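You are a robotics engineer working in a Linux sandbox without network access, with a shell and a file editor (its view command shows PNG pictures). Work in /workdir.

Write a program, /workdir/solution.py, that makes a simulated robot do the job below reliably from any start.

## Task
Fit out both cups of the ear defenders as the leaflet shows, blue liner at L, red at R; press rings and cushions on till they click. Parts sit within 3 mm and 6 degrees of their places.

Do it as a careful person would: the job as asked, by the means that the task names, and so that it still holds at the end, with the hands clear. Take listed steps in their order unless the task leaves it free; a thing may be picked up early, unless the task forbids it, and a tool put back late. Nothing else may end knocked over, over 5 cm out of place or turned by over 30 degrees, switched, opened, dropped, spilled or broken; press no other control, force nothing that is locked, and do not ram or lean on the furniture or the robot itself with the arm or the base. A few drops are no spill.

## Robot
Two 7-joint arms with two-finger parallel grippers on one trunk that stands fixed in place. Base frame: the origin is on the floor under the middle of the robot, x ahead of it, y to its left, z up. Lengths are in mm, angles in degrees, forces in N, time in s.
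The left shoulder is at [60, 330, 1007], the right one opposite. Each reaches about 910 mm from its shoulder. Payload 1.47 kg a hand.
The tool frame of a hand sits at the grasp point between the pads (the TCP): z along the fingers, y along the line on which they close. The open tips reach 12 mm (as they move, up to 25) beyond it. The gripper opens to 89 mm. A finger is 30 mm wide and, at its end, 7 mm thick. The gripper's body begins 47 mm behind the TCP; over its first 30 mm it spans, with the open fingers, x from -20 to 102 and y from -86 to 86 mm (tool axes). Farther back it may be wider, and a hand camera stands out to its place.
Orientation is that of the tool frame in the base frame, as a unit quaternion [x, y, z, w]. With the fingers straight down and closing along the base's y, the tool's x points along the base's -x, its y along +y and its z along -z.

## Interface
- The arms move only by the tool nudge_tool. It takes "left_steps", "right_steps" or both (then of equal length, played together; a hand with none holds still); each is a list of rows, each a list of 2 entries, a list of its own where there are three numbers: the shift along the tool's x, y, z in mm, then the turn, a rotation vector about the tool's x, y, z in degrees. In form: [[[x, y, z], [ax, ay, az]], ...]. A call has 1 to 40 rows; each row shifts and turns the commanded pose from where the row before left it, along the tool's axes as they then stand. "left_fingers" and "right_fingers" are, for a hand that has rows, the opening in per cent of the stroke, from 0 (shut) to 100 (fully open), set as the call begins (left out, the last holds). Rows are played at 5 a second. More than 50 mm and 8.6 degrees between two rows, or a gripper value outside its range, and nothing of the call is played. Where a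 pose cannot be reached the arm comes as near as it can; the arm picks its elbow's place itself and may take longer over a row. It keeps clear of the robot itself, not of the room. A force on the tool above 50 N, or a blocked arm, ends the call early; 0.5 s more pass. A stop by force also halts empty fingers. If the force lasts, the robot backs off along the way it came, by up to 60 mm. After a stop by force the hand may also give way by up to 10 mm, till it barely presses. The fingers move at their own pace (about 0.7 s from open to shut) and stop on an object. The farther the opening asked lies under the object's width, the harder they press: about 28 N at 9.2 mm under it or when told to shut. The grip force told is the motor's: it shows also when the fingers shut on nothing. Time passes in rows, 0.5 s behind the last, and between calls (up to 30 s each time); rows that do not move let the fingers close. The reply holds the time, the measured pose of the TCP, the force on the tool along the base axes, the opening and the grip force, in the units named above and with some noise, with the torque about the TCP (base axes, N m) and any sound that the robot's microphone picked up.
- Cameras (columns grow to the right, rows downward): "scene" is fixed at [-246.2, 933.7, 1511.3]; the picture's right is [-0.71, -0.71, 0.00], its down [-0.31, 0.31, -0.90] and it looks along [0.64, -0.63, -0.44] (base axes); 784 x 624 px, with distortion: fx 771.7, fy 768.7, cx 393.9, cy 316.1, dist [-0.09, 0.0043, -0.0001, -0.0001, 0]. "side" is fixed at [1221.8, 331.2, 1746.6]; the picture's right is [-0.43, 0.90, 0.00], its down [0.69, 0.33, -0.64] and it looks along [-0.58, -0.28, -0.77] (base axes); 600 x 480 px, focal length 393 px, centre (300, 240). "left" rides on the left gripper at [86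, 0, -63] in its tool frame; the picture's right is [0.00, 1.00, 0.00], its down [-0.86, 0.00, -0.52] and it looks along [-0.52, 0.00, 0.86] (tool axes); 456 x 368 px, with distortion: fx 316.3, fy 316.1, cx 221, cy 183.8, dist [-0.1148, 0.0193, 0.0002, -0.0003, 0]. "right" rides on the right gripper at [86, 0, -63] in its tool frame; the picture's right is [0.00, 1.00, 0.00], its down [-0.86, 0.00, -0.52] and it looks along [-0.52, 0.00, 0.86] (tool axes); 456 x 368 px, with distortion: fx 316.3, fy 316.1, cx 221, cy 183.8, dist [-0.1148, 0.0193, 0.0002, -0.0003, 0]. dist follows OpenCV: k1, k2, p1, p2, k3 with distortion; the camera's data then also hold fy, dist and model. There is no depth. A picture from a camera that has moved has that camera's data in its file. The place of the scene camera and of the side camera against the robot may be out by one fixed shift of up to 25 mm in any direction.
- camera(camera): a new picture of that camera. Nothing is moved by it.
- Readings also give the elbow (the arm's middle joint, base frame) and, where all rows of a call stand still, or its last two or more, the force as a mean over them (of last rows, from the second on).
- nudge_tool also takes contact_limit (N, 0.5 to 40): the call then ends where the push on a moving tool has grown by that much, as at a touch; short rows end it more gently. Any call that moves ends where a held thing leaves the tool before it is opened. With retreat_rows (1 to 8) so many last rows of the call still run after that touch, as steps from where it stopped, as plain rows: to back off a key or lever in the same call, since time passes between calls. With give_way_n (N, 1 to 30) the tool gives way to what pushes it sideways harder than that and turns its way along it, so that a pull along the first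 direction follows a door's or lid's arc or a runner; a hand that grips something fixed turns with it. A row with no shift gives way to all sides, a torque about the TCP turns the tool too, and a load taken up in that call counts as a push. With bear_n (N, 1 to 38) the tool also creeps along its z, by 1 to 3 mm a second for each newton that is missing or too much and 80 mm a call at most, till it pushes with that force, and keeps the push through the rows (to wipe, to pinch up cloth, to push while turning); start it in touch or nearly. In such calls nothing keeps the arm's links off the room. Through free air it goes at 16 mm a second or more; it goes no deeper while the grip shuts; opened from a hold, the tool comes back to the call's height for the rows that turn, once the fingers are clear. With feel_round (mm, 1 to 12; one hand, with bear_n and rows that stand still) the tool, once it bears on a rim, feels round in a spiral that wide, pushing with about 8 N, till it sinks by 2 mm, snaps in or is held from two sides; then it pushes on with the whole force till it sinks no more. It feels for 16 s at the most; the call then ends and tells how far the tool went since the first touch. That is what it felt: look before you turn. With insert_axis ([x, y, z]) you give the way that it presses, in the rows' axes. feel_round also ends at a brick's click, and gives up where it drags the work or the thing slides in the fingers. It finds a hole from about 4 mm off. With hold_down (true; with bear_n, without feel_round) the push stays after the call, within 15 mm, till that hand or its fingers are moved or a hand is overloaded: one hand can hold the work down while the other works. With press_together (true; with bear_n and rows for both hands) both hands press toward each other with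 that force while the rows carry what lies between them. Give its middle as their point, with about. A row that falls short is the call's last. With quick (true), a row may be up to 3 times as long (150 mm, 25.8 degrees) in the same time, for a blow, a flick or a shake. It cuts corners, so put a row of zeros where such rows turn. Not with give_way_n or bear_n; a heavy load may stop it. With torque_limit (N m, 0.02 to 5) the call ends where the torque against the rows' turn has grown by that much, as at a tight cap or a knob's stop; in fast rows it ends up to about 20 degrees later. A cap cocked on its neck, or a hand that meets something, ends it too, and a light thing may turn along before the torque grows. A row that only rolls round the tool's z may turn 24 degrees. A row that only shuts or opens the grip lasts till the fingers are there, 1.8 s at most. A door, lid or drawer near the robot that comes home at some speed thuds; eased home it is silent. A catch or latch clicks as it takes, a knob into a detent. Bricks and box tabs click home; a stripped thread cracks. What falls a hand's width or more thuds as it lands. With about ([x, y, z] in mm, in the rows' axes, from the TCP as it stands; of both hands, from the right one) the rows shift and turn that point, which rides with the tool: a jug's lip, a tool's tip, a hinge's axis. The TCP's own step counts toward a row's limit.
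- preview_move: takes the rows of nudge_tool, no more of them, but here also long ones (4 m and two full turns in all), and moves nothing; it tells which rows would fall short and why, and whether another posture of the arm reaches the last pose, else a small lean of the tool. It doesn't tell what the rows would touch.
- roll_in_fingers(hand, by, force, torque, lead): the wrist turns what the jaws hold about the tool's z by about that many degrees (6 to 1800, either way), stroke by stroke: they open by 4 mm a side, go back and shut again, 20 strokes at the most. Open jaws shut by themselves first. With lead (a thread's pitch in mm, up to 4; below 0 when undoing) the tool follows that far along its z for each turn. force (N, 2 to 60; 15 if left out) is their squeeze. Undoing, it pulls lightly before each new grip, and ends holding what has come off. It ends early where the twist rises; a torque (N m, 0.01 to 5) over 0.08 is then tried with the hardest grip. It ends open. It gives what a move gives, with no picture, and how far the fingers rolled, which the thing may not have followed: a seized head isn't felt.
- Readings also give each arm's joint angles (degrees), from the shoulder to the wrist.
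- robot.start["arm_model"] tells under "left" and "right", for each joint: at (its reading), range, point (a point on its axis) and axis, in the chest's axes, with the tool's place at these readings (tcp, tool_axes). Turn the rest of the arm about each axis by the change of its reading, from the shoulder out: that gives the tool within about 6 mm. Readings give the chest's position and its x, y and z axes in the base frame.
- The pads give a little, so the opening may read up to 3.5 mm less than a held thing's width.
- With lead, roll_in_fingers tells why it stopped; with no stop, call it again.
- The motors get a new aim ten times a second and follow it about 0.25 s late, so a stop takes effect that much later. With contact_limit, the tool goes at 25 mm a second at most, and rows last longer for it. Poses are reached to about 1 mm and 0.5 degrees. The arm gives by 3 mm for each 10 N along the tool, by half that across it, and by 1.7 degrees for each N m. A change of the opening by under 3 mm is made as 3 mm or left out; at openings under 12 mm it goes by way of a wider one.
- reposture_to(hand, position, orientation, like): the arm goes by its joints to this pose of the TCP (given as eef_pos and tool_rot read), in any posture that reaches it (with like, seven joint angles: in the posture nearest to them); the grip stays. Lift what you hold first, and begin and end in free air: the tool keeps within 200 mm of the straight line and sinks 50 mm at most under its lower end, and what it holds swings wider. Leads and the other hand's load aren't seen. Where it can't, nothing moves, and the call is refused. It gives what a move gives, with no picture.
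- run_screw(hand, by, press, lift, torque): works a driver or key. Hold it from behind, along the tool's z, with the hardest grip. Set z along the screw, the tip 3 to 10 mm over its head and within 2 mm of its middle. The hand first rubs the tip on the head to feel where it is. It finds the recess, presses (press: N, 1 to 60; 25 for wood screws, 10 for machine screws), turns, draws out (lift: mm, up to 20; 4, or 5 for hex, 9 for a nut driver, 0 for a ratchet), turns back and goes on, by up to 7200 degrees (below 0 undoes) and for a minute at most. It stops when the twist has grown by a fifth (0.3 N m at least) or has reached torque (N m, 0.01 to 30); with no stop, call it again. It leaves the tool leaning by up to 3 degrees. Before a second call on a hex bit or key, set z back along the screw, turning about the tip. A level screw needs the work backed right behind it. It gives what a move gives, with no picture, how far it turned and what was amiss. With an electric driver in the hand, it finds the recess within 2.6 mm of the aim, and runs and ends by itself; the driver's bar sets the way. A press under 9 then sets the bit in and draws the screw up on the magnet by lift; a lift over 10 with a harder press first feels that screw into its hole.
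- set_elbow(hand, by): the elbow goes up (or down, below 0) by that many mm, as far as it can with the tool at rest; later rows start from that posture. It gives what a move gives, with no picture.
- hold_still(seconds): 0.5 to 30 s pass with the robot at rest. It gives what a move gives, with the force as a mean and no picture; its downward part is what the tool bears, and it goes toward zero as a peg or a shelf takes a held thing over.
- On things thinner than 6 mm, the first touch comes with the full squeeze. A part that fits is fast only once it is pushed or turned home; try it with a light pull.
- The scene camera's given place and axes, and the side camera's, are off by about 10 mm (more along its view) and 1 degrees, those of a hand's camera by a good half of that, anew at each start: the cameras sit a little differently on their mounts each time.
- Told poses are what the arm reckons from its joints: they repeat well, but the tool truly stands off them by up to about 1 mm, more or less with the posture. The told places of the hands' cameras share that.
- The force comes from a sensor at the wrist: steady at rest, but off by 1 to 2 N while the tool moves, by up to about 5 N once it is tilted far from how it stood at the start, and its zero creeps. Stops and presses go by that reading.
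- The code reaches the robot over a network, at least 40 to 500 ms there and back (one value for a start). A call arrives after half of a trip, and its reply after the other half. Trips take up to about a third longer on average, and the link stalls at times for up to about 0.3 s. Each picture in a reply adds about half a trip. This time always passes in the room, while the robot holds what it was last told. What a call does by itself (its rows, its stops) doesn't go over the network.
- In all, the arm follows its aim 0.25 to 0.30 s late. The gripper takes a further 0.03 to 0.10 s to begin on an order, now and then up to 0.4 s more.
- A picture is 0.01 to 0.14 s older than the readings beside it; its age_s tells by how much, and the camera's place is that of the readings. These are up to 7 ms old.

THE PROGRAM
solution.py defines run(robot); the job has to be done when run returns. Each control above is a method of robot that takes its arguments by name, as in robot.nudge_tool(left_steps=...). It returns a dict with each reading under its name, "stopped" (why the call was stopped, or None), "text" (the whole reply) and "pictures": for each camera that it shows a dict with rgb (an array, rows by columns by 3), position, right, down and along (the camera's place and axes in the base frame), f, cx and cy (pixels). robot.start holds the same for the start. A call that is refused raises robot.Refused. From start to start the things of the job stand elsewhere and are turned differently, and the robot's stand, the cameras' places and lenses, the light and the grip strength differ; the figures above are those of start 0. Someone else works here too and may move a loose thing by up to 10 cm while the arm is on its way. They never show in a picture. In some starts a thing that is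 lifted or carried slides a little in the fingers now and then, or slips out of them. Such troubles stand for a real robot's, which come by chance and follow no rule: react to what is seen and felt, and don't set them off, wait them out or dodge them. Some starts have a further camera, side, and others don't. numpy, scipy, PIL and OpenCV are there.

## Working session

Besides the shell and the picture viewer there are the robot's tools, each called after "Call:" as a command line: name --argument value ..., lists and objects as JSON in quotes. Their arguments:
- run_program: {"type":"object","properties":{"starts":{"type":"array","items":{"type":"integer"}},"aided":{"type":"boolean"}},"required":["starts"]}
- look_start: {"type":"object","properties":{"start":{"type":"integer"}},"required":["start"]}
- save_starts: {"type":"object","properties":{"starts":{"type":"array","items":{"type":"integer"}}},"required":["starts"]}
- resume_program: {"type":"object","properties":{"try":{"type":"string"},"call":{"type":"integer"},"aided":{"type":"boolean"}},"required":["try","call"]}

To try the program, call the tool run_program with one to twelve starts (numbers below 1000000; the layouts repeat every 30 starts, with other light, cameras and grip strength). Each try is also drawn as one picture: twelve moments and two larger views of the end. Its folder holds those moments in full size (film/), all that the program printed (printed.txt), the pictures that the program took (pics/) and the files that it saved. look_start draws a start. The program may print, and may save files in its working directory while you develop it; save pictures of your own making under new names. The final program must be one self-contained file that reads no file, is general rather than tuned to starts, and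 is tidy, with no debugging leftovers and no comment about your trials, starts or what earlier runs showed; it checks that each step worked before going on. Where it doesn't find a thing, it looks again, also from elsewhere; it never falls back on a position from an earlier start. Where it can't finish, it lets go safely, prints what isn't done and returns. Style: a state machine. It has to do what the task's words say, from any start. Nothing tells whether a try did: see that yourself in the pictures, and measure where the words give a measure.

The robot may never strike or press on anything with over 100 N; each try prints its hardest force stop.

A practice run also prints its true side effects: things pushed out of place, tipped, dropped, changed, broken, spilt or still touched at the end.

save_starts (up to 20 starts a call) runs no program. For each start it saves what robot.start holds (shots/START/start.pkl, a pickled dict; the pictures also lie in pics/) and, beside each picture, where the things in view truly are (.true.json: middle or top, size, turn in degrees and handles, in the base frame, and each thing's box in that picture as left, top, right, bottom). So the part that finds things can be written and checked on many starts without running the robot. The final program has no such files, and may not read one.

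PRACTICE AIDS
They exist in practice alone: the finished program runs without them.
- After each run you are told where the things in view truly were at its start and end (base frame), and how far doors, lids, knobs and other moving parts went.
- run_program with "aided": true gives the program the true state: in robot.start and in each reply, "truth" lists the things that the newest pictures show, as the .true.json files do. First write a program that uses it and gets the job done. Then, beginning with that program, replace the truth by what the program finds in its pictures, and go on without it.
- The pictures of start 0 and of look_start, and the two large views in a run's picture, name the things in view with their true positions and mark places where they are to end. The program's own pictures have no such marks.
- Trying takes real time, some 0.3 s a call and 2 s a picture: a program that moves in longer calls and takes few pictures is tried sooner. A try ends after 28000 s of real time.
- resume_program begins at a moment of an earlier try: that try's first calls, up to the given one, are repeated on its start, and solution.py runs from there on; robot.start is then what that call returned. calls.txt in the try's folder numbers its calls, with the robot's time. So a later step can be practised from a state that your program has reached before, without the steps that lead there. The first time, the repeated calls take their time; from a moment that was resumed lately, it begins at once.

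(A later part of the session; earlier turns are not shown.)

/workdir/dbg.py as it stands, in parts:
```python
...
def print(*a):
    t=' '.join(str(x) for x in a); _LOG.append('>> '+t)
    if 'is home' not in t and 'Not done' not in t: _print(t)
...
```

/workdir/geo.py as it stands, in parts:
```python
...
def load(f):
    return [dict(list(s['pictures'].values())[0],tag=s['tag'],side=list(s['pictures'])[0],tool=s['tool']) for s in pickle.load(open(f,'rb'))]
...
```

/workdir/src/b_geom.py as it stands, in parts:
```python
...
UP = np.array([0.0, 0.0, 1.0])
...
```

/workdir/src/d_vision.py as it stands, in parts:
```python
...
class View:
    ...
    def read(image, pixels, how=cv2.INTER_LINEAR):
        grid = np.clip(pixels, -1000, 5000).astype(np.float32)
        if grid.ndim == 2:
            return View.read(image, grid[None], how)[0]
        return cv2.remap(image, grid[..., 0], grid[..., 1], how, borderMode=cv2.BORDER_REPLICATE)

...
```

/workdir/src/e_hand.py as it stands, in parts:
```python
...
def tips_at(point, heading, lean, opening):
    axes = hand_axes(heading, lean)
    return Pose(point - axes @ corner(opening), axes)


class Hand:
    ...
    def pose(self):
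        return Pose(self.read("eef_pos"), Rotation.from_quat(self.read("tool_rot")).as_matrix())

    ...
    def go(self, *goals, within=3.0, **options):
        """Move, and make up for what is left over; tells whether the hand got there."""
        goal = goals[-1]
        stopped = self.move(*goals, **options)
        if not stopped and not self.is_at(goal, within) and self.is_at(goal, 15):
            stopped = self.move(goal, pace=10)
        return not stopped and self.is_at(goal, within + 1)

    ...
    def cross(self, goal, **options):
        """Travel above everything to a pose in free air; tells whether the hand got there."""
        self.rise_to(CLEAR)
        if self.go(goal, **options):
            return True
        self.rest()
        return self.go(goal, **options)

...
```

```bash
cd /workdir && ls runs/017_start105; grep -n -E "REPOST|blocked|GO FAILED|CROSS" runs/017_start105/log.txt | cut -c1-220 | head -20; cat runs/017_start105/calls.txt | head -5; cat truth_all.txt | head -30
```

```text
calls.txt
film
film.png
log.txt
pics
printed.txt
solution.py
views.pkl
89:## GO FAILED [22.6  1.4  7.9] [-0.  -0.3 -0.2]
168:## GO FAILED [11.2  0.4  9. ] [-0.   0.2 -0.3]
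272:## GO FAILED [16.5  0.   5. ] [-0.  -0.1  0.1]
379:## GO FAILED [12.   0.6  9.1] [ 0.2  0.  -0.7]
496:## GO FAILED [51.1 -0.  24.3] [-0.3  0.   0.4]
502:  603 r n16   [ 488.9 -287.   982.5] y1 l20 op88.4 g0.0 F[1 1 0] j[-57 132 -79  97  57] STOP in row 14 (right hand): the arm was blocked (upper arm on something {'the right upper arm leant on something, up to 30 N': 
503:## GO FAILED [-11.9  42.8 -23.6] [-0.4 -0.4  0.9]
504:  REPOSTURE right 605 j[ 92 -73 -54 134 -70  88  51] stopped (right hand): the arm was blocked; the commanded pose is now the measured one
589:  701 r n11   [ 509.  -320.   977.2] y0 l20 op88.4 g0.0 F[0 0 0] j[-63 130 -74  84  50] STOP in row 10 (right hand): the arm was blocked (forearm on something o {'the right forearm leant on something, up to 19 N': ''
590:## GO FAILED [-28.3   9.8 -35.3] [-0.2 -0.4  0.2]
591:  REPOSTURE right 703 j[ 93 -71 -61 130 -72  84  50] stopped (right hand): the arm was blocked (forearm on something outside); the commanded pose is now the measured one
603:## GO FAILED [  9.3 -86.8   2.5] [0.3 0.1 0.1]
609:  728 r n10   [ 493.6 -298.9  979.6] y0 l21 op88.7 g0.7 F[2 1 1] j[-60 133 -74  86  54] STOP in row 9 (right hand): the arm was blocked (forearm on something ou {'the right forearm leant on something, up to 57 N': ''
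610:## GO FAILED [-14.6  30.8 -28. ] [-0.3 -0.8  0.4]
611:  REPOSTURE right 729 j[ 93 -72 -59 133 -72  85  53] stopped (right hand): the arm was blocked; the commanded pose is now the measured one
616:  736 r n9   [ 481.9 -309.5 1003.8] y1 l21 op88.7 g0.1 F[1 0 0] j[-56 132 -70  87  51] STOP in row 8 (right hand): the arm was blocked (forearm on something ou {'the right forearm leant on something, up to 51 N': '',
617:## GO FAILED [-12.2  20.4  -1.2] [-0.4 -0.7  0.5]
618:  REPOSTURE right 738 j[ 92 -71 -56 132 -69  87  52] stopped (right hand): the arm was blocked (forearm on something outside); the commanded pose is now the measured one
631:  754 r n9   [ 499.  -288.8  970.6] y-0 l21 op88.7 g0.2 F[4 0 1] j[-63 133 -72  80  54] STOP in row 8 (right hand): the arm was blocked; the commanded pose is n {'the right forearm leant on something, up to 59 N': ''
632:## GO FAILED [-16.1  40.3 -38.9] [-1.  -0.8 -0.1]
1 6.5 s nudge_tool
2 13.0 s nudge_tool
3 15.4 s nudge_tool
4 15.7 s camera
5 21.9 s nudge_tool
--- 0 ['scene', 'right', 'left', 'side'] [382.0, 568.7, 1080.5] [386.6, -255.0, 1104.9] [0.0, 0.1, 1006.9]
    clamp ring [751.0, -413.0, 762.0] [64.0, 86.0, 16.0] -92.0 [754.0, 769.0] 
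    clamp ring [751.0, -317.0, 762.0] [64.0, 86.0, 16.0] -87.0 [754.0, 769.0] 
    cup liner [652.0, 163.0, 759.0] [56.0, 78.0, 10.0] -104.0 [754.0, 764.0] 
    cup liner [671.0, 255.0, 759.0] [56.0, 78.0, 10.0] -98.0 [754.0, 764.0] 
    damper pad [754.0, 142.0, 762.0] [56.0, 78.0, 16.0] -104.0 [754.0, 770.0] 
    damper pad [773.0, 234.0, 762.0] [56.0, 78.0, 16.0] -97.0 [754.0, 770.0] 
    ear cushion [645.0, -413.0, 763.0] [68.0, 90.0, 18.0] -88.0 [754.0, 772.0] 
    ear cushion [645.0, -317.0, 763.0] [68.0, 90.0, 18.0] -92.0 [754.0, 772.0] 
    ear defenders [758.0, -75.0, 768.0] [210.0, 193.0, 36.0] -82.0 [750.0, 786.0] 
--- 1 ['scene', 'right', 'left', 'side'] [348.2, 608.2, 1042.6] [435.9, -156.0, 1046.0] [0.0, -0.2, 1006.9]
    clamp ring [700.0, -300.0, 762.0] [64.0, 86.0, 16.0] -95.0 [754.0, 769.0] 
    clamp ring [706.0, -205.0, 762.0] [64.0, 86.0, 16.0] -90.0 [754.0, 769.0] 
    cup liner [630.0, 316.0, 759.0] [56.0, 78.0, 10.0] -85.0 [754.0, 764.0] 
    cup liner [634.0, 222.0, 759.0] [56.0, 78.0, 10.0] -91.0 [754.0, 764.0] 
    cushion tray [650.0, -250.0, 755.0] [220.0, 220.0, 11.0] -93.0 [750.0, 761.0] 
    damper pad [734.0, 320.0, 762.0] [56.0, 78.0, 16.0] -84.0 [754.0, 770.0] 
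    damper pad [738.0, 226.0, 762.0] [56.0, 78.0, 16.0] -91.0 [754.0, 770.0] 
    ear cushion [595.0, -295.0, 763.0] [68.0, 90.0, 18.0] -91.0 [754.0, 772.0] 
    ear cushion [600.0, -199.0, 763.0] [68.0, 90.0, 18.0] -95.0 [754.0, 772.0] 
    ear defenders [712.0, 12.0, 768.0] [210.0, 193.0, 36.0] -82.0 [750.0, 786.0] 
--- 2 ['scene', 'right', 'left', 'side'] [341.6, 615.0, 1065.6] [363.8, -590.8, 1022.5] [0.0, 0.1, 1007.0]
    ceiling light switch [279.0, -698.0, 1302.0] None None None {'moves': 'turns', 'axis': [-1.0, 0.0, 0.0], 'pivot': [279.0, -699.0, 1302.0], 'now': -6.0, 'shut_open': [-6.0, 6.0]}
    clamp ring [745.0, -183.0, 762.0] [64.0, 86.0, 16.0] -81.0 [754.0, 769.0] 
    clamp ring [756.0, -278.0, 762.0] [64.0, 86.0, 16.0] -86.0 [754.0, 769.0] 
    cup liner [659.0, 331.0, 759.0] [56.0, 78.0, 10.0] -82.0 [754.0, 764.0] 
    cup liner [666.0, 238.0, 759.0] [56.0, 78.0, 10.0] -88.0 [754.0, 764.0] 
    damper pad [762.0, 339.0, 762.0] [56.0, 78.0, 16.0] -81.0 [754.0, 770.0] 
    damper pad [770.0, 246.0, 762.0] [56.0, 78.0, 16.0] -88.0 [754.0, 770.0] 
    ear cushion [640.0, -194.0, 763.0] [68.0, 90.0, 18.0] -86.0 [754.0, 772.0] 
```

```bash
cd /workdir && cat kin.py reach.py | head -80; cat res.py
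```

```text
from dev import *
d=pickle.load(open('shots/0/start.pkl','rb'))
class Kin:
    def __init__(s,side):
        m=d['arm_model'][side]; s.P=np.array(m['point'])+d['chest position']; s.A=np.array(m['axis']); s.q0=np.array(m['at']); s.rng=np.array(m['range'])
        s.T=Pose(np.array(m['tcp'])+d['chest position'],np.array(m['tool_axes']).T)
    def fk(s,q,all=False):
        T=Pose(); pts=[]
        for p,a,dq in zip(s.P,s.A,q-s.q0):
            pts.append(T(p)); R=spin(a*dq); T=T@Pose(p-R@p,R)
        return (T@s.T,pts) if all else T@s.T
    def ik(s,goal,like,w=np.array([.02,.02,.05,.02,.03,.01,.005])):
        f=lambda q:(lambda T:np.r_[T.p-goal.p,spin_of(T.R.T@goal.R)*5,(q-like)*w])(s.fk(q))
        r=least_squares(f,like,bounds=(s.rng[:,0],s.rng[:,1]),max_nfev=40); return r.x,np.linalg.norm(r.fun[:6])
if __name__=='__main__':
    k=Kin('left'); print(k.P,k.fk(np.zeros(7)).p)
    like=np.array([0,0,0,90,0,40,0.])
    for pitch in (15,30):
      for z in (760,860):
        print('pitch',pitch,'z',z)
        for y in (330,200,66,-66):
            print(y,end=' ')
            for x in (560,620,680,740):
                q,e=k.ik(tips_at(np.array([x,y,z]),0,50,pitch),like); print(np.rint(q).astype(int),round(e),end=' | ')
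            print()
import pickle, numpy as np, json, glob
from scipy.spatial.transform import Rotation as Rot
d=pickle.load(open('shots/0/start.pkl','rb'))
m=d['arm_model']['left']; P=np.array(m['point']); A=np.array(m['axis'])
print('shoulder-elbow',np.linalg.norm(P[3]-P[1]),'elbow-wrist',np.linalg.norm(P[4]-P[3]),'wrist->tcp',np.array(m['tcp'])-P[4])
def truth(s):
    th={}
    for f in glob.glob(f'shots/{s}/pics/*.true.json'):
        for t in json.load(open(f))['things']: th[(t['name'],tuple(t['centre']))]=t
    return list(th.values())
def need(sh,tcp,head,pitch):
    h=np.radians(head); p=np.radians(pitch)
    z=np.array([np.cos(h)*np.sin(p),np.sin(h)*np.sin(p),-np.cos(p)])
    v=np.array(tcp)-246.6*z-sh; a=v@z; r=np.linalg.norm(v-a*z)
    return np.hypot(a,r-76)
SL=np.array([60,330,1007.]); SR=np.array([60,-330,1007.])
if __name__=='__main__':
  for s in range(30):
    T=truth(s); D=[t for t in T if t['name']=='ear defenders'][0]
    y=np.radians(D['yaw']); ex=np.array([np.cos(y),np.sin(y)]); ey=np.array([-np.sin(y),np.cos(y)])
    cups=[np.array(D['centre'][:2])+ey*53+ex*k*66 for k in(-1,1)]
    out=[]
    for sh in (SL,SR):
        for c in cups:
            best=None
            for p in range(0,61,5):
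                n=min(max(need(sh,[*c,z],D['yaw']+90+f,p) for z in (790,830)) for f in (0,180))
                if n<635: best=p;break
            out.append(best)
    pk=[]
    for nm,sh in (('damper pad',SL),('clamp ring',SR)):
        for t in T:
            if t['name']==nm:
                pk.append(next((p for p in range(0,61,5) if max(need(sh,[*t['centre'][:2],z],t['yaw']+90,p) for z in (765,830))<635),None))
    print(s,D['centre'][:2],D['yaw'],'min pitch cups L-arm',out[:2],'R-arm',out[2:],'pick',pk)
"""res.py run picture code_file_or_state : build solution.py that resumes at that picture"""
import sys,pickle,glob,os,numpy as np
run,idx,what=sys.argv[1],int(sys.argv[2]),sys.argv[3]
V=pickle.load(open(f'runs/{run}/views.pkl','rb')); d=V[idx]
call=[int(l.split()[0]) for l in open(f'runs/{run}/calls.txt') if l.split()[-1]=='camera'][-len(V):][idx]
M={v['side']:(v['told'],v['mount']) for v in V[:idx+1]}
M.update(V[0].get('mounts',{}))
S=dict(job=d['job'],M=M,side=d['side'])
src=''.join(open(f).read() for f in sorted(glob.glob('src/[a-z]_*.py')))
code=open(what).read() if os.path.exists(what) else f'def exp(job):\n    return job.{what}\n'
hook=f'''
import pickle as _pk0
_S=_pk0.loads({pickle.dumps(S)!r})
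{code}
def run(robot):
    robot.start['pictures']={{s:dict(position=[0,0,0],right=[1,0,0],down=[0,1,0],along=[0,0,1]) for s in ('left','right')}}
    job=Job(robot); P=lambda t: None if t is None else Pose(*t); j=_S['job']
    for h in job.hands: h.told_mount,h.mount=map(P,_S['M'][h.side])
    job.hand=job.hands[_S['side']=='right']
    job.done,job.on_cup,job.sides=j['done'],j['on_cup'],j['sides']
    job.defenders,job.part,job.in_hand=P(j['defenders']),P(j['part']),P(j['in_hand'])
    job.trays=[P(t) for t in j['trays']]; job.loose=[(KINDS[k],P(p)) for k,p in j.get('loose',[])]
    _JOB[:]=[job]; _J.append('exp')
    def prepare(): return exp(job)
    job.prepare=prepare
    job.run()
'''
open('solution.py','w').write(src+hook+open('dbg.py').read())
print('resume',run,'call',call)
```

```bash
cd /workdir && grep -E "^  [0-9]+ r |^==|REPOST" runs/017_start105/log.txt | sed -E 's/op[0-9.]+ g[0-9.]+ F\[[^]]*\]//; s/STOP.*/STOP/; s/\[ +/[/g; s/ +/ /g' | awk 'NR>0' | grep -n "" | sed -n '1,400p' | grep -E " r " | awk 'NR%2==1' | cut -c1-110 | head -90
```

```text
2: 13 r n29 [469.6 -329.7 999.5] y0 l20 j[-26 140 -19 48 15] 
5: 51 r n7 o89 [653.1 -175.7 870.2] y-0 l20 j[-27 108 9 30 10] 
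7: 57 r n13 o89 [658.3 -214.1 869.7] y-38 l20 j[-41 103 6 40 50] 
9: 67 r n7 o89 [657.5 -225.1 1013.2] y0 l20 j[-26 98 3 50 8] 
13: 77 r n7 o89 [684.7 20.4 904.7] y30 l20 j[-9 75 9 46 -6] 
15: 83 r n14 co4 [636.2 77.5 763.1] y37 l12 j[-8 72 9 44 -7] 
17: 87 r n3 o30 [636.3 77.6 762.8] y37 l12 j[-8 72 9 44 -7] 
20: 91 r n8 o89 [670.9 31.6 1011.4] y-0 l25 j[-24 69 0 57 32] 
47: 239 r n12 o89 [682.5 -58.9 1012.4] y0 l20 j[-32 74 10 59 19] 
51: 246 r n4 o89 [663.8 -24.6 865.9] y-0 l20 j[-28 88 11 40 24] 
55: 254 r n4 o65 [681.5 -64.1 820.9] y2 l20 j[-26 92 14 33 15] 
57: 257 r n3 [681.3 -63.9 810.3] y2 l20 j[-26 92 15 32 16] 
59: 262 r n3 o36 [683.9 -65.2 786.9] y2 l20 j[-24 92 15 30 15] 
62: 267 r n14 [611.4 147.6 828.6] y0 l45 j[-51 91 6 19 56] 
64: 273 r n3 o65 [609. 147.4 762.8] y0 l45 j[-48 90 7 14 59] 
67: 278 r n9 o89 [639.1 5.8 1011.6] y-0 l20 j[-38 76 11 60 25] 
107: 467 r n12 o89 [682.9 -59.9 1012.1] y0 l20 j[-45 73 20 61 14] 
109: 473 r n4 o89 [649.5 -95.7 865.3] y0 l20 j[-42 101 23 35 9] 
113: 481 r n4 o89 [670.7 -25.3 865. ] y1 l20 j[-41 86 24 42 15] 
116: 489 r n4 o65 [677.3 -65.7 821.6] y4 l20 j[-35 93 27 34 5] 
118: 492 r n3 [677.8 -66.3 806.3] y4 l20 j[-35 93 27 32 5] 
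120: 496 r n3 o42 [678.7 -65.8 788. ] y5 l20 j[-34 93 28 32 5] 
123: 501 r n14 [612.1 148.4 812. ] y0 l35 j[-49 83 22 30 40] 
125: 507 r n3 o65 [608.9 148.8 756.3] y0 l35 j[-46 82 24 25 41] 
128: 511 r n9 o89 [638.9 6.5 1012.5] y0 l20 j[-49 75 20 62 21] 
141: 570 r n12 o89 [704.7 -178.1 845.2] y0 l20 j[-129 92 -56 46 47] 
144: 576 r n12 [470.4 -330.1 1000.1] y-0 l20 j[-49 138 -42 58 32] 
146: 582 r n10 co4 [734.2 -184.7 780.5] y7 l20 j[-136 86 -56 40 37] 
148: 587 r n9 co3 [735.3 -184.7 760.1] y8 l20 j[-137 85 -58 39 38] 
151: 590 r n6 [736. -184.2 798. ] y8 l20 j[-134 86 -55 43 36] 
156: 600 r n5 [640.3 66. 829. ] y-0 l20 j[-92 75 -100 84 71] 
174: 695 r n11 o89 [711.9 -274.1 843.6] y-0 l20 j[-92 93 -91 73 46] {'the right forearm leant on something, up
177: 701 r n11 [509. -320. 977.2] y0 l20 j[-63 130 -74 84 50] STOP
180: 708 r n3 [741.6 -278.5 821.4] y2 l20 j[-95 86 -91 70 40] {'hardest press of base, trunk or arm so far': '
182: 712 r n3 [741.7 -277.9 777.7] y2 l20 j[-98 86 -94 67 42] {'hardest press of base, trunk or arm so far': '
184: 716 r n3 o54 [743.2 -278.9 757.7] y2 l20 j[-100 86 -95 65 42] {'hardest press of base, trunk or arm so fa
189: 725 r n5 [618. -153.2 851.1] y1 l20 j[-90 109 -90 75 65] {'hardest press of base, trunk or arm so far': '
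192: 732 r n8 o89 [611.6 -148.3 1012.2] y-0 l20 j[-79 98 -72 84 58] {'the right forearm leant on something, up
197: 741 r n10 o89 [587.2 -143.6 852.5] y-0 l20 j[-90 115 -87 72 70] {'the right forearm leant on something, u
199: 746 r n4 o89 [587.7 -178.5 865. ] y-0 l20 j[-88 117 -86 72 66] {'hardest press of base, trunk or arm so f
204: 758 r n10 o75 [617.8 -141.1 819.8] y7 l26 j[-106 103 -86 76 68] {'the right forearm leant on something, u
206: 762 r n8 co4 [619.3 -141.4 794. ] y6 l26 j[-108 103 -88 75 69] {'hardest press of base, trunk or arm so f
208: 766 r n9 co3 [618.6 -147.4 772.5] y7 l26 j[-110 104 -90 73 70] {'hardest press of base, trunk or arm so f
211: 769 r n4 [618.8 -148.2 792.5] y7 l26 j[-108 104 -88 75 69] {'hardest press of base, trunk or arm so far':
213: 775 r n11 co3 [731.1 -197.2 759.4] y0 l20 j[-109 85 -87 60 52] {'hardest press of base, trunk or arm so f
216: 778 r n5 [729.8 -197.4 821.2] y-0 l20 j[-105 85 -83 64 50] {'hardest press of base, trunk or arm so far':
220: 788 r n13 [480.8 -307.2 1003.5] y0 l20 j[-57 132 -67 84 51] STOP
224: 794 r n3 [701.5 -192.3 845.5] y0 l20 j[-100 92 -84 67 54] {'hardest press of base, trunk or arm so far': 
227: 801 r n11 [492.7 -312.9 985.1] y0 l21 j[-61 133 -63 73 47] STOP
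230: 810 r n11 co4 [731.1 -197.3 781.3] y-1 l20 j[26 89 -40 33 38] {'hardest press of base, trunk or arm so fa
232: 813 r n3 [730.8 -198.4 777.9] y-0 l20 j[26 89 -40 33 38] {'hardest press of base, trunk or arm so far': '
234: 818 r n3 o54 [731.4 -197.6 757.8] y-0 l20 j[25 89 -41 32 38] {'hardest press of base, trunk or arm so far
237: 823 r n12 [629.7 -65.4 798. ] y1 l20 j[27 103 -43 33 55] {'hardest press of base, trunk or arm so far': '
240: 829 r n6 co3 [705.4 -64.8 786.5] y2 l20 j[27 83 -43 39 48] {'hardest press of base, trunk or arm so far':
242: 832 r n5 [703.9 -65.4 809.1] y2 l20 j[28 83 -41 41 46] {'hardest press of base, trunk or arm so far': '57
245: 835 r n4 o89 [661.8 -62.8 871.2] y2 l20 j[31 93 -37 43 47] {'hardest press of base, trunk or arm so far':
248: 839 r n6 co4 [712.7 -64.7 802. ] y1 l12 j[29 69 -34 55 38] {'hardest press of base, trunk or arm so far':
250: 845 r n12 be31 [718.2 -62.4 790.4] y1 l13 j[28 68 -34 52 39] {'heard': 'snap', 'hardest press of base, tr
252: 848 r n4 [713.1 -64.8 821. ] y1 l12 j[28 68 -32 56 37] {'hardest press of base, trunk or arm so far': '57
257: 852 r n7 o89 [599.4 -186.2 844. ] y0 l20 j[28 121 -31 26 40] {'hardest press of base, trunk or arm so far
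260: 858 r n9 co4 [628.2 -189.9 787.5] y2 l20 j[24 116 -39 22 41] {'hardest press of base, trunk or arm so far
262: 863 r n9 co3 [628.4 -190.5 763.9] y2 l20 j[21 115 -42 19 45] {'hardest press of base, trunk or arm so far
265: 866 r n7 [630. -190.4 809.2] y2 l20 j[26 116 -35 25 38] {'hardest press of base, trunk or arm so far': '5
270: 876 r n4 [628.5 66.7 851. ] y1 l20 j[26 80 -40 49 59] {'hardest press of base, trunk or arm so far': '57 
289: 971 r n9 o89 [606.1 -282.4 843. ] y0 l20 j[16 125 -15 21 17] {'hardest press of base, trunk or arm so far
292: 977 r n9 co4 [635.7 -286.5 787.2] y6 l20 j[15 120 -16 16 10] {'hardest press of base, trunk or arm so far
294: 982 r n10 co3 [635. -287.5 763.8] y6 l20 j[13 120 -18 13 11] {'hardest press of base, trunk or arm so far
297: 986 r n7 [637. -287.3 808.8] y6 l20 j[17 120 -14 19 8] {'hardest press of base, trunk or arm so far': '57
302: 995 r n3 [677.1 -65.3 820.9] y0 l20 j[9 92 -23 34 41] {'hardest press of base, trunk or arm so far': '57 
306: 1001 r n7 o89 [632.6 -63.6 843.5] y0 l20 j[10 102 -25 33 44] {'hardest press of base, trunk or arm so far
308: 1006 r n5 o89 [632.4 -98.2 864.8] y-0 l20 j[11 106 -22 33 39] {'hardest press of base, trunk or arm so fa
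312: 1014 r n3 co4 [672.3 -65.3 821.1] y-1 l20 j[9 94 -24 34 42] {'hardest press of base, trunk or arm so far'
314: 1018 r n10 co3 [672.3 -64.8 796.9] y-2 l20 j[8 94 -24 31 44] {'hardest press of base, trunk or arm so far
317: 1021 r n5 [674.1 -64.6 820.5] y-2 l20 j[9 94 -23 34 42] {'hardest press of base, trunk or arm so far': '5
319: 1027 r n15 co3 [667.6 -184.8 770.9] y0 l20 j[8 107 -24 21 32] {'hardest press of base, trunk or arm so fa
322: 1031 r n5 [665.6 -185. 820.9] y0 l20 j[11 107 -21 27 30] {'hardest press of base, trunk or arm so far': '
327: 1039 r n10 o89 [641.8 -182.4 842.7] y-0 l20 j[12 112 -21 26 31] {'hardest press of base, trunk or arm so 
330: 1045 r n9 co4 [669.1 -185.2 787.7] y0 l20 j[9 106 -23 23 32] {'hardest press of base, trunk or arm so far
332: 1050 r n10 co3 [669.9 -184.9 762.7] y0 l20 j[8 106 -24 20 33] {'hardest press of base, trunk or arm so fa
335: 1053 r n7 [671.5 -184.2 808.8] y0 l20 j[10 106 -21 26 30] {'hardest press of base, trunk or arm so far': 
338: 1059 r n8 [710.9 -64.8 806.3] y1 l20 j[9 83 -23 37 37] {'hardest press of base, trunk or arm so far': '57
340: 1063 r n3 o78 [708.9 -65. 801.1] y1 l20 j[9 83 -23 36 38] {'hardest press of base, trunk or arm so far': 
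343: 1067 r n4 o89 [668.3 -61.1 881.4] y1 l20 j[13 91 -23 41 39] {'hardest press of base, trunk or arm so far'
346: 1070 r n3 co4 [718.6 -65.3 816.4] y1 l12 j[13 67 -19 53 32] {'hardest press of base, trunk or arm so far'
348: 1076 r n12 be31 [723.2 -63.1 809. ] y0 l13 j[13 66 -19 52 32] {'heard': 'snap', 'hardest press of base, t
350: 1078 r n3 [723.3 -63.3 820.3] y0 l13 j[12 67 -18 52 31] {'hardest press of base, trunk or arm so far': '5
355: 1084 r n13 [470.6 -330.6 1000.2] y0 l20 j[0 140 0 46 -1] {'hardest press of base, trunk or arm so far': '
```

```bash
cd /workdir && python3 -c "
import pickle,numpy as np
d=pickle.load(open('shots/0/start.pkl','rb'))
np.set_printoptions(precision=2,suppress=True)
for s in ('left','right'):
    m=d['arm_model'][s]
    print(s); 
    for k in m: print(k,np.array(m[k]).round(2).tolist())
print(d.keys())
for s in range(30):
    d=pickle.load(open(f'shots/{s}/start.pkl','rb'))
    print(s,np.round(d['left_elbow']),np.round(d['right_elbow']),np.round(d['left_joint angles']),np.round(d['right_joint angles']))
"
```

```text
left
at [-47.5, -15.4, 9.31, 114.05, 2.54, 81.08, 141.09]
range [[-175.0, 175.0], [-116.0, 118.0], [-175.0, 175.0], [-3.0, 181.0], [-175.0, 175.0], [-95.0, 178.0], [-175.0, 175.0]]
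point [[60.0, 330.0, 0.0], [60.0, 330.0, 0.0], [7.4, 272.6, 282.5], [47.4, 303.7, 296.2], [322.2, 521.1, 320.1], [322.2, 521.1, 320.1], [381.5, 568.8, 223.3]]
axis [[0.0, 0.0, -1.0], [-0.74, 0.68, 0.0], [0.18, 0.2, -0.96], [-0.62, 0.78, 0.04], [-0.77, -0.62, 0.15], [-0.63, 0.78, -0.0], [-0.0, -0.0, 1.0]]Traceback (most recent call last):
  File "<string>", line 8, in <module>
    for k in m: print(k,np.array(m[k]).round(2).tolist())
                        ~~~~~~~~~~~~~~~~~~~~^^^
numpy._core._exceptions._UFuncOutputCastingError: Cannot cast ufunc 'multiply' output from dtype('float64') to dtype('bool') with casting rule 'same_kind'
```

View /workdir/runs/017_start105/film.png

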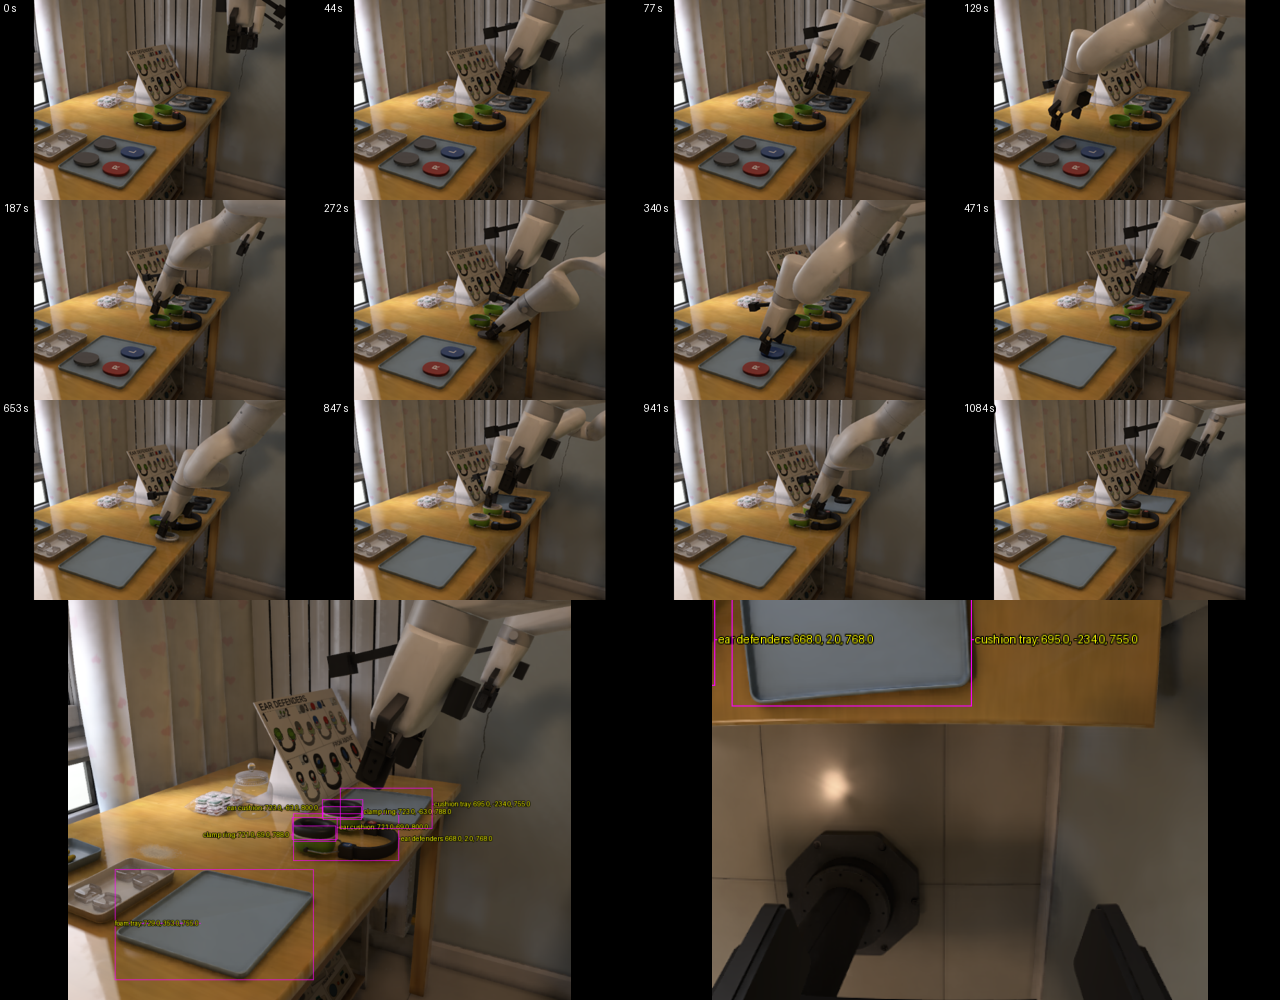

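```bash
cd /workdir && grep -n -E "^  (5[01234567][0-9]|60[0-9]) r|REPOST" runs/017_start105/log.txt | sed -E 's/op[0-9.]+ g[0-9.]+ F\[[^]]*\]//; s/\[ +/[/g; s/ +/ /g' | cut -c1-150 | sed -n 1,40p; sed -n 470,484p runs/017_start105/log.txt | cut -c1-140
python3 -c "
import pickle,numpy as np
d=pickle.load(open('shots/0/start.pkl','rb'))
np.set_printoptions(precision=2,suppress=True)
for s in ('right',):
    m=d['arm_model'][s]
    print(m)
for s in range(30):
    d=pickle.load(open(f'shots/{s}/start.pkl','rb'))
    print(s,np.round(d['left_elbow']),np.round(d['right_elbow']),np.round(d['left_joint angles']).astype(int),np.round(d['right_joint angles']).astype(int))
"
```

```text
415: 501 r n14 [612.1 148.4 812. ] y0 l35 j[-49 83 22 30 40] 
416: 505 r n17 co3 [611.2 148.8 753.1] y0 l35 j[-46 82 24 25 41] 
417: 507 r n3 o65 [608.9 148.8 756.3] y0 l35 j[-46 82 24 25 41] 
419: 509 r n6 [608.8 148.4 821. ] y0 l35 j[-48 84 21 30 40] 
420: 511 r n9 o89 [638.9 6.5 1012.5] y0 l20 j[-49 75 20 62 21] 
426: 517 r n13 [469.6 -330.2 999.5] y0 l20 j[-50 137 -45 60 34] 
474: 570 r n12 o89 [704.7 -178.1 845.2] y0 l20 j[-129 92 -56 46 47] 
479: 573 r n3 [704.6 -178. 851.4] y0 l20 j[-129 92 -55 47 46] 
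480: 576 r n12 [470.4 -330.1 1000.1] y-0 l20 j[-49 138 -42 58 32] 
501: 600 r n5 [640.3 66. 829. ] y-0 l20 j[-92 75 -100 84 71] 
502: 603 r n16 [488.9 -287. 982.5] y1 l20 j[-57 132 -79 97 57] STOP in row 14 (right hand): the arm was blocked (upper arm on something {'the right up
504: REPOSTURE right 605 j[92 -73 -54 134 -70 88 51] stopped (right hand): the arm was blocked; the commanded pose is now the measured one
591: REPOSTURE right 703 j[93 -71 -61 130 -72 84 50] stopped (right hand): the arm was blocked (forearm on something outside); the commanded pose is n
611: REPOSTURE right 729 j[93 -72 -59 133 -72 85 53] stopped (right hand): the arm was blocked; the commanded pose is now the measured one
618: REPOSTURE right 738 j[92 -71 -56 132 -69 87 52] stopped (right hand): the arm was blocked (forearm on something outside); the commanded pose is n
633: REPOSTURE right 756 j[89 -66 -58 133 -68 78 51] stopped (right hand): the arm was blocked (forearm on something outside); the commanded pose is n
656: REPOSTURE right 789 j[85 -63 -56 132 -63 79 48] stopped (right hand): the arm was blocked; the commanded pose is now the measured one
667: REPOSTURE right 804 j[-30 -29 26 140 18 48 -14] None
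>> The red liner is home at R.
== 4 choose_part
  567 l n16   [469.1 328.9 999.7] y0 l20 op88.7 g0.0 F[0 0 0] j[-24 140 -17  47  13]  
== 4 approach
  570 r n12 o89  [ 704.7 -178.1  845.2] y0 l20 op88.7 g0.0 F[0 0 0] j[-129   92  -56   46   47]  
  picture 76
## stock cla[ 751 -278] cla[ 744 -183] cus[ 639 -190] cus[ 644 -289] trays [ 695 -235] [729 352]
== 4 pick
## grip right ('sides', 0, -8, 0) cost 0.0 open 75 shut 54 of [ 743.9 -182.6  754. ] y7.2 t0.0
  573 r n3   [ 704.6 -178.   851.4] y0 l20 op88.7 g0.0 F[0 0 0] j[-129   92  -55   47   46]  
  576 r n12   [ 470.4 -330.1 1000.1] y-0 l20 op88.7 g0.0 F[0 0 0] j[-49 138 -42  58  32]  
  580 r n12 o75  [ 734.9 -184.2  820.3] y7 l20 op74.8 g0.1 F[0 0 0] j[-133   86  -54   44   36]  
  582 r n10  co4 [ 734.2 -184.7  780.5] y7 l20 op74.8 g0.0 F[0 0 0] j[-136   86  -56   40   37]  
  picture 77
## near m0.92 [ 744.1 -182.7  754. ] y7.2 t0.0 d [ 0.2 -0.1  0. ] [0. 0. 0.]
{'at': [75.4, -41.32, -40.42, 118.52, -25.54, 94.68, -139.39], 'range': [[-175.0, 175.0], [-116.0, 118.0], [-175.0, 175.0], [-3.0, 181.0], [-175.0, 175.0], [-95.0, 178.0], [-175.0, 175.0]], 'point': [[60.0, -330.0, 0.0], [60.0, -330.0, 0.0], [11.2, -517.2, 220.0], [51.7, -496.8, 246.4], [328.4, -304.0, 344.7], [328.4, -304.0, 344.7], [386.4, -254.6, 247.8]], 'axis': [[0.0, 0.0, 1.0], [-0.9677, 0.252, 0.0], [-0.1664, -0.639, 0.751], [-0.6141, 0.6631, 0.4281], [0.7574, 0.6477, 0.0832], [-0.6498, 0.7601, -0.0017], [0.0024, -0.0002, -1.0]], 'slides': [False, False, False, False, False, False, False], 'tcp': [386.7, -254.7, 98.0], 'tool_axes': [[-1.0, 0.0014, -0.0024], [0.0014, 1.0, -0.0002], [0.0024, -0.0002, -1.0]]}
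0 [  48.  304. 1303.] [  52. -497. 1253.] [-48 -15   9 114   2  81 141] [  75  -41  -40  118  -26   95 -139]
1 [  49.  303. 1303.] [  91. -408. 1293.] [-53 -15   8 120   2  75 134] [  83  -21  -50  117  -16   78 -141]
2 [  50.  303. 1303.] [  44. -310. 1304.] [-54 -15   8 116   2  79 133] [-44 -15   3 123   1  72 139]
3 [  73.  333. 1304.] [  80. -412. 1292.] [  41   -8  -12  114   -2   75 -150] [  72  -19  -60  116  -17   74 -162]
4 [ 129.  389. 1290.] [  66. -477. 1266.] [-39   8  -3 101   0  72 138] [  78  -36  -44  118  -24   90 -139]
5 [  26.  375. 1299.] [  34. -407. 1293.] [  38  -20  -16  123   -6   77 -155] [  58  -25  -21  118   -8   85 -140]
6 [  41.  318. 1304.] [  78. -349. 1304.] [-40 -14  -3 126  -1  69 137] [  58  -10  -28  119   -5   70 -148]
7 [  59.  420. 1291.] [  91. -427. 1287.] [  64  -23  -48  125  -18   72 -157] [  84  -25  -50  116  -19   81 -139]
8 [  51.  306. 1304.] [  87. -439. 1283.] [-54 -15   8 110   2  85 133] [  83  -28  -49  119  -21   80 -139]
9 [  55.  351. 1304.] [  57. -491. 1258.] [  40  -13  -14  115   -3   78 -152] [  76  -40  -41  118  -25   94 -139]
10 [  70.  405. 1295.] [  49. -307. 1304.] [  68  -20  -45  115  -14   80 -153] [-47 -15   9 109   2  86 141]
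11 [  70.  444. 1282.] [  88. -422. 1289.] [  74  -28  -50  124  -22   76 -147] [  82  -24  -50  121  -19   75 -140]
12 [ 111.  444. 1277.] [ -18. -218. 1271.] [  91  -26  -70  117  -26   74 -150] [-51 -37  12 131   7  86 138]
13 [  34.  474. 1266.] [  32. -408. 1293.] [  67  -37  -39  126  -22   84 -143] [  58  -25  -20  117   -8   87 -140]
14 [  49.  304. 1303.] [  80. -457. 1275.] [-48 -15  10 112   2  83 141] [  81  -31  -48  123  -23   80 -138]
15 [  63.  457. 1276.] [ -29. -229. 1273.] [  73  -31  -50  124  -24   78 -148] [-46 -37   6 139   4  78 138]
16 [  13.  383. 1296.] [  93. -417. 1290.] [  37  -23  -16  123   -6   80 -156] [  85  -23  -50  114  -18   81 -140]
17 [  51.  303. 1303.] [  42. -310. 1303.] [-57 -15   7 119   2  76 129] [-41 -15   4 116   1  79 142]
18 [ 135.  380. 1291.] [  26. -327. 1303.] [-26   8 -13  99   2  73 140] [-29 -16 -16 114  -4  82 136]
19 [  21.  430. 1285.] [  87. -433. 1285.] [  58  -30  -21  120  -11   88 -140] [  83  -26  -48  114  -20   84 -140]
20 [ 135.  382. 1290.] [  39. -315. 1304.] [-25   8 -17  90   2  83 138] [-42 -15  -3 121  -1  74 135]
21 [  22.  466. 1269.] [  89. -419. 1290.] [  62  -36  -34  122  -20   89 -146] [  83  -23  -50  121  -18   75 -140]
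22 [ 150.  471. 1253.] [  92. -309. 1302.] [ 104  -34  -86  107  -34   78 -153] [  28   -3    4  108    0   74 -148]
23 [  23.  442. 1280.] [  39. -317. 1304.] [  61  -32  -24  122  -12   88 -139] [-40 -15  -3 125  -1  70 138]
24 [  30.  325. 1303.] [  78. -324. 1304.] [-32 -15 -13 123  -4  72 137] [  36   -7   -6  113   -1   74 -150]
25 [  22.  451. 1276.] [  76. -327. 1304.] [  60  -33  -32  119  -17   90 -148] [  37   -7   -8  111   -1   76 -150]
26 [  53.  379. 1300.] [ 191. -479. 1228.] [  60  -18  -20  112   -6   86 -139] [ 116  -41  -89   97  -41   86 -148]
27 [  51.  356. 1303.] [  68. -481. 1264.] [  49  -15  -11  114   -3   81 -140] [  78  -37  -47  127  -26   81 -138]
28 [  50.  303. 1303.] [  43. -309. 1303.] [-56 -15   8 120   2  76 131] [-43 -15   4 115   1  80 140]
29 [  56.  350. 1304.] [  67. -473. 1268.] [  39  -13  -14  125   -3   68 -153] [  78  -35  -43  116  -23   91 -140]
```

```bash
cd /workdir && grep -n -E "^(1[0-9][0-9]|2[0-9][0-9]|3[0-9][0-9]|4[0-9][0-9]) 5(0[5-9]|1[0-9]|6[0-9]|7[0-9])\." runs/017_start105/calls.txt | head -40; grep -n "picture 7[0-9]" runs/017_start105/log.txt | head; cat x1.py | head -30
```

```text
250:250 505.4 s nudge_tool
251:251 506.9 s nudge_tool
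252:252 508.9 s nudge_tool
253:253 511.4 s nudge_tool
254:254 511.7 s camera
255:255 517.4 s nudge_tool
279:279 560.6 s nudge_tool
280:280 562.2 s nudge_tool
281:281 562.4 s camera
282:282 566.7 s nudge_tool
283:283 569.9 s nudge_tool
284:284 570.1 s camera
285:285 573.3 s nudge_tool
286:286 576.5 s nudge_tool
287:287 579.6 s nudge_tool
429:  picture 70
435:  picture 71
443:  picture 72
449:  picture 73
457:  picture 74
467:  picture 75
475:  picture 76
483:  picture 77
491:  picture 78
497:  picture 79
import numpy as np
from scipy.spatial.transform import Rotation
np.set_printoptions(precision=2,suppress=True,linewidth=200)
Z=[[0,0,0],[0,0,0]]
def run(robot):
    r=robot.start; L=[]
    def show(t,r): L.append(f"{t} {r['clock']:.1f} {r['right_eef_pos']} F{r['right_contact_force']} op{r['right_opening']} {r['stopped']} {r.get('heard')}")
    show('start',r); L.append(str(list(r)))
    R=Rotation.from_quat(r['right_tool_rot']).as_matrix()
    for d in ([0,0,1],[0,0,-1],[0,0,.5],[0,0,-.5],[.5,0,0],[-.5,0,0],[0,.5,0],[0,-.5,0],[0,0,3],[0,0,-3]):
        r=robot.nudge_tool(right_steps=[[(R.T@d).tolist(),[0,0,0]],Z,Z]); show(d,r)
        r=robot.hold_still(seconds=1); show('   still',r)
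    r=robot.nudge_tool(right_steps=[[(R.T@[0,0,-2]).tolist(),[0,0,0]]]*8,contact_limit=3); show('touch',r)
    try:
        r=robot.nudge_tool(right_steps=[Z]*12,bear_n=30,insert_axis=(R.T@[0,0,-1]).tolist()); show('bear',r); L.append(r['text'])
    except robot.Refused as e: L.append(str(e))
    r=robot.nudge_tool(right_steps=[[(R.T@[0,0,5]).tolist(),[0,0,0]]]*8); show('up',r); L.append(r['text'][:300])
    open('log.txt','w').write('\n'.join(L))
```

```bash
cd /workdir && cat > x3.py <<'EOF'
def exp(job):
    h=job.hands[1]; R=job.robot
    def show(t):
        e=np.array(h.read('elbow')); w=h.pose((0,0,-h.wrist_length))-h.shoulder; w/=np.linalg.norm(w)
        side=np.cross(UP,w); side/=np.linalg.norm(side); up=np.cross(w,side); d=e-h.shoulder
        _LOG.append(f"@@ {t} {h.reply['clock']:.1f} tips {h.tips} elbow {e} swing {math.degrees(math.atan2(d@side,d@up)):.0f} side {d@side:.0f} j{np.round(h.read('joint angles')).astype(int)} {h.reply['stopped']}")
    def elbow(by):
        try:
            h.reply=R.set_elbow(hand='right',by=by); show(f'elbow {by}'); _LOG.append('@@ '+h.reply['text'][:200].replace('\n',' '))
        except R.Refused as e: _LOG.append('@@ refused '+str(e))
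    show('start')
    elbow(60); elbow(60)
    h.go(h.rest_pose); show('rest')
    elbow(60)
    for k in range(2):
      for p in ((705,-178,845),(620,66,830),(640,150,830),(470,-330,1000),(700,-400,830),(700,60,830),(470,-330,1000),(640,150,830),(470,-330,1000)):
        h.go(tips_at(np.array(p,float),0,20 if p[1]<100 else 35,88)); show('go')
    return None
EOF
python3 res.py 017_start105 69 x3.py; grep -n "picture 69" runs/017_start105/log.txt
```

```text
resume 017_start105 call 254
421:  picture 69
```

Call:
resume_program --try "017_start105" --call 254

```text
start 105: the program ran to its end; ended at 583 s after 22 calls; force stops 0; side effects: none; picture: runs/018_start105/film.png
truly, at the start (base frame, mm): ear defenders middle [712.0, 30.0, 768.0], turned -101.0 degrees; damper pad middle [777.0, 404.0, 762.0], turned -81.0 degrees; cup liner middle [681.0, 302.0, 759.0], turned -88.0 degrees; damper pad middle [785.0, 310.0, 762.0], turned -88.0 degrees; cup liner middle [674.0, 395.0, 759.0], turned -82.0 degrees; clamp ring middle [744.0, -182.0, 762.0], turned -83.0 degrees; ear cushion middle [638.0, -190.0, 763.0], turned -88.0 degrees; clamp ring middle [751.0, -278.0, 762.0], turned -88.0 degrees; ear cushion middle [645.0, -285.0, 763.0], turned -84.0 degrees; cushion tray middle [695.0, -234.0, 755.0], turned -86.0 degrees
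truly, at the end (base frame, mm): ear defenders middle [657.0, 2.0, 768.0], turned -89.0 degrees; damper pad middle [712.0, -64.0, 762.0], turned -89.0 degrees; cup liner middle [710.0, 68.0, 775.0], turned -90.0 degrees; damper pad middle [710.0, 68.0, 762.0], turned -89.0 degrees; cup liner middle [635.0, 149.0, 755.0], turned -90.0 degrees; clamp ring middle [744.0, -182.0, 762.0], turned -83.0 degrees; ear cushion middle [638.0, -190.0, 763.0], turned -88.0 degrees; clamp ring middle [751.0, -278.0, 762.0], turned -88.0 degrees; ear cushion middle [645.0, -285.0, 763.0], turned -84.0 degrees; cushion tray middle [695.0, -234.0, 755.0], turned -86.0 degrees; foam tray middle [729.0, 353.0, 755.0], turned -85.0 degrees
truly, parts that move: case lid turns from 0 (shut) to 170 (open) degrees: -0 at the start, -0 to -0 on the way, -0 at the end; case lid turns from 0 (shut) to 170 (open) degrees: -0 at the start, -0 to -0 on the way, -0 at the end; case lid turns from 0 (shut) to 170 (open) degrees: -0 at the start, -0 to -0 on the way, -0 at the end; case lid turns from 0 (shut) to 170 (open) degrees: -0 at the start, -0 to -0 on the way, -0 at the end; case lid turns from 0 (shut) to 170 (open) degrees: -0 at the start, -0 to -0 on the way, -0 at the end; case lid turns from 0 (shut) to 170 (open) degrees: -0 at the start, -0 to -0 on the way, -0 at the end; case lid turns from 0 (shut) to 170 (open) degrees: -0 at the start, -0 to -0 on the way, -0 at the end
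```

```bash
cd /workdir && grep "@@" runs/018_start105/log.txt | sed -E 's/\[ +/[/g; s/ +/ /g' | cut -c1-230
```

```text
@@ start 511.7 tips [639. 6.3 1012.7] elbow [178.9 -163. 1223. ] swing 30 side 73 j[66 36 -49 74 20 62 21] None
@@ elbow 60 513.2 tips [638.7 6.7 1012.4] elbow [194.9 -198.1 1237. ] swing 14 side 35 j[51 30 -26 75 3 60 30] None
@@ clock: 513.2 left_eef_pos: [479.2, 329.1, 1016.7] left_tool_rot: [0.985, 0.002, 0.173, 0.001] left_contact_force: [0.1, -0.1, 0.4] left_moment: [-0.02, 0.03, 0.02] left_opening: 70.4 left_grasp_force:
@@ elbow 60 514.3 tips [639.1 6.3 1012.3] elbow [194.9 -198.1 1237. ] swing 14 side 35 j[51 30 -26 75 3 60 29] None
@@ clock: 514.3 left_eef_pos: [479.3, 329.1, 1016.7] left_tool_rot: [0.985, 0.002, 0.172, 0.001] left_contact_force: [0.0, -0.1, 0.2] left_moment: [-0.01, 0.02, 0.02] left_opening: 70.4 left_grasp_force:
@@ rest 517.6 tips [469.3 -329.8 999.3] elbow [-12.1 -431.1 1277.9] swing -21 side -101 j[40 -32 -36 140 -27 50 20] None
@@ elbow 60 519.1 tips [469.5 -329.4 999.3] elbow [-19.9 -359. 1292. ] swing -6 side -29 j[13 -26 -12 140 -8 46 6] None
@@ clock: 519.1 left_eef_pos: [479.3, 329.2, 1016.7] left_tool_rot: [0.985, 0.002, 0.172, 0.001] left_contact_force: [0.1, 0.4, 0.0] left_moment: [-0.08, 0.02, 0.0] left_opening: 70.4 left_grasp_force: 0
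@@ go 522.3 tips [704.8 -178.2 845.2] elbow [253.9 -269. 1224. ] swing 3 side 9 j[19 33 -6 96 -3 31 17] None
@@ go 525.1 tips [620.6 66. 830.9] elbow [231. -175. 1196.1] swing 4 side 12 j[44 41 -9 85 -11 39 46] None
@@ go 526.8 tips [639.6 149.8 830.2] elbow [219.1 -123.9 1152. ] swing 10 side 23 j[56 51 -18 74 -20 34 62] None
@@ go 531.3 tips [471.7 -331.1 999.6] elbow [-9.9 -420.9 1282. ] swing -19 side -91 j[38 -31 -33 139 -24 49 18] None
@@ go 534.3 tips [699.4 -399.7 828.7] elbow [265. -271.1 1214.2] swing 25 side 84 j[24 37 -36 100 41 34 -33] None
@@ go 538.3 tips [699.3 59.4 829.6] elbow [248.9 -123.8 1108.8] swing 40 side 62 j[55 62 -40 59 29 52 23] None
@@ go 542.3 tips [471.6 -330.3 999.7] elbow [11. -501.9 1245.1] swing -38 side -172 j[61 -43 -50 137 -43 58 32] None
@@ go 546.6 tips [641.1 149.9 830.4] elbow [187.1 -91.9 1133.2] swing 33 side 69 j[69 57 -38 74 8 32 47] None
@@ go 551.0 tips [467.3 -330. 1000.4] elbow [12.8 -513.9 1235.7] swing -41 side -184 j[63 -45 -51 137 -46 61 35] None
@@ go 554.2 tips [705.9 -179. 844.9] elbow [289.9 -396.1 1182.9] swing -40 side -123 j[154 -47 -128 92 -58 48 48] None
@@ go 556.9 tips [620. 66.3 831.9] elbow [338.9 -302.1 1107.1] swing -65 side -154 j[175 -67 -107 80 -84 72 74] None
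@@ go 558.1 tips [623.9 80.8 831.2] elbow [353.1 -301. 1048.9] swing -85 side -169 j[175 -82 -90 79 -104 85 75] None
@@ go 562.5 tips [485.4 -269.4 981.9] elbow [182.2 -593. 1072.9] swing -87 side -280 j[106 -83 -57 132 -80 99 61] stopped in row 14 (right hand): the arm was blocked (upper arm on something outside); the commanded pose is now the 
@@ go 565.4 tips [700.2 -399.5 830.2] elbow [242.1 -565.9 1003.9] swing -98 side -212 j[118 -92 -81 96 -102 82 34] None
@@ go 569.1 tips [701. 22.2 829.5] elbow [355. -301. 1034.2] swing -90 side -131 j[176 -85 -88 64 -104 85 60] None
@@ go 573.3 tips [494.4 -278.1 981.2] elbow [186.1 -593. 1066.1] swing -89 side -278 j[107 -84 -57 131 -81 100 59] stopped in row 14 (right hand): the arm was blocked (upper arm on something outside); the commanded pose is now the
@@ go 578.3 tips [638.9 151.3 830.3] elbow [191. -97. 1137.8] swing 28 side 61 j[67 55 -34 75 2 32 50] None
@@ go 582.7 tips [470.7 -330.7 1000.5] elbow [8. -493. 1251.] swing -36 side -163 j[59 -41 -49 137 -41 58 31] None
```

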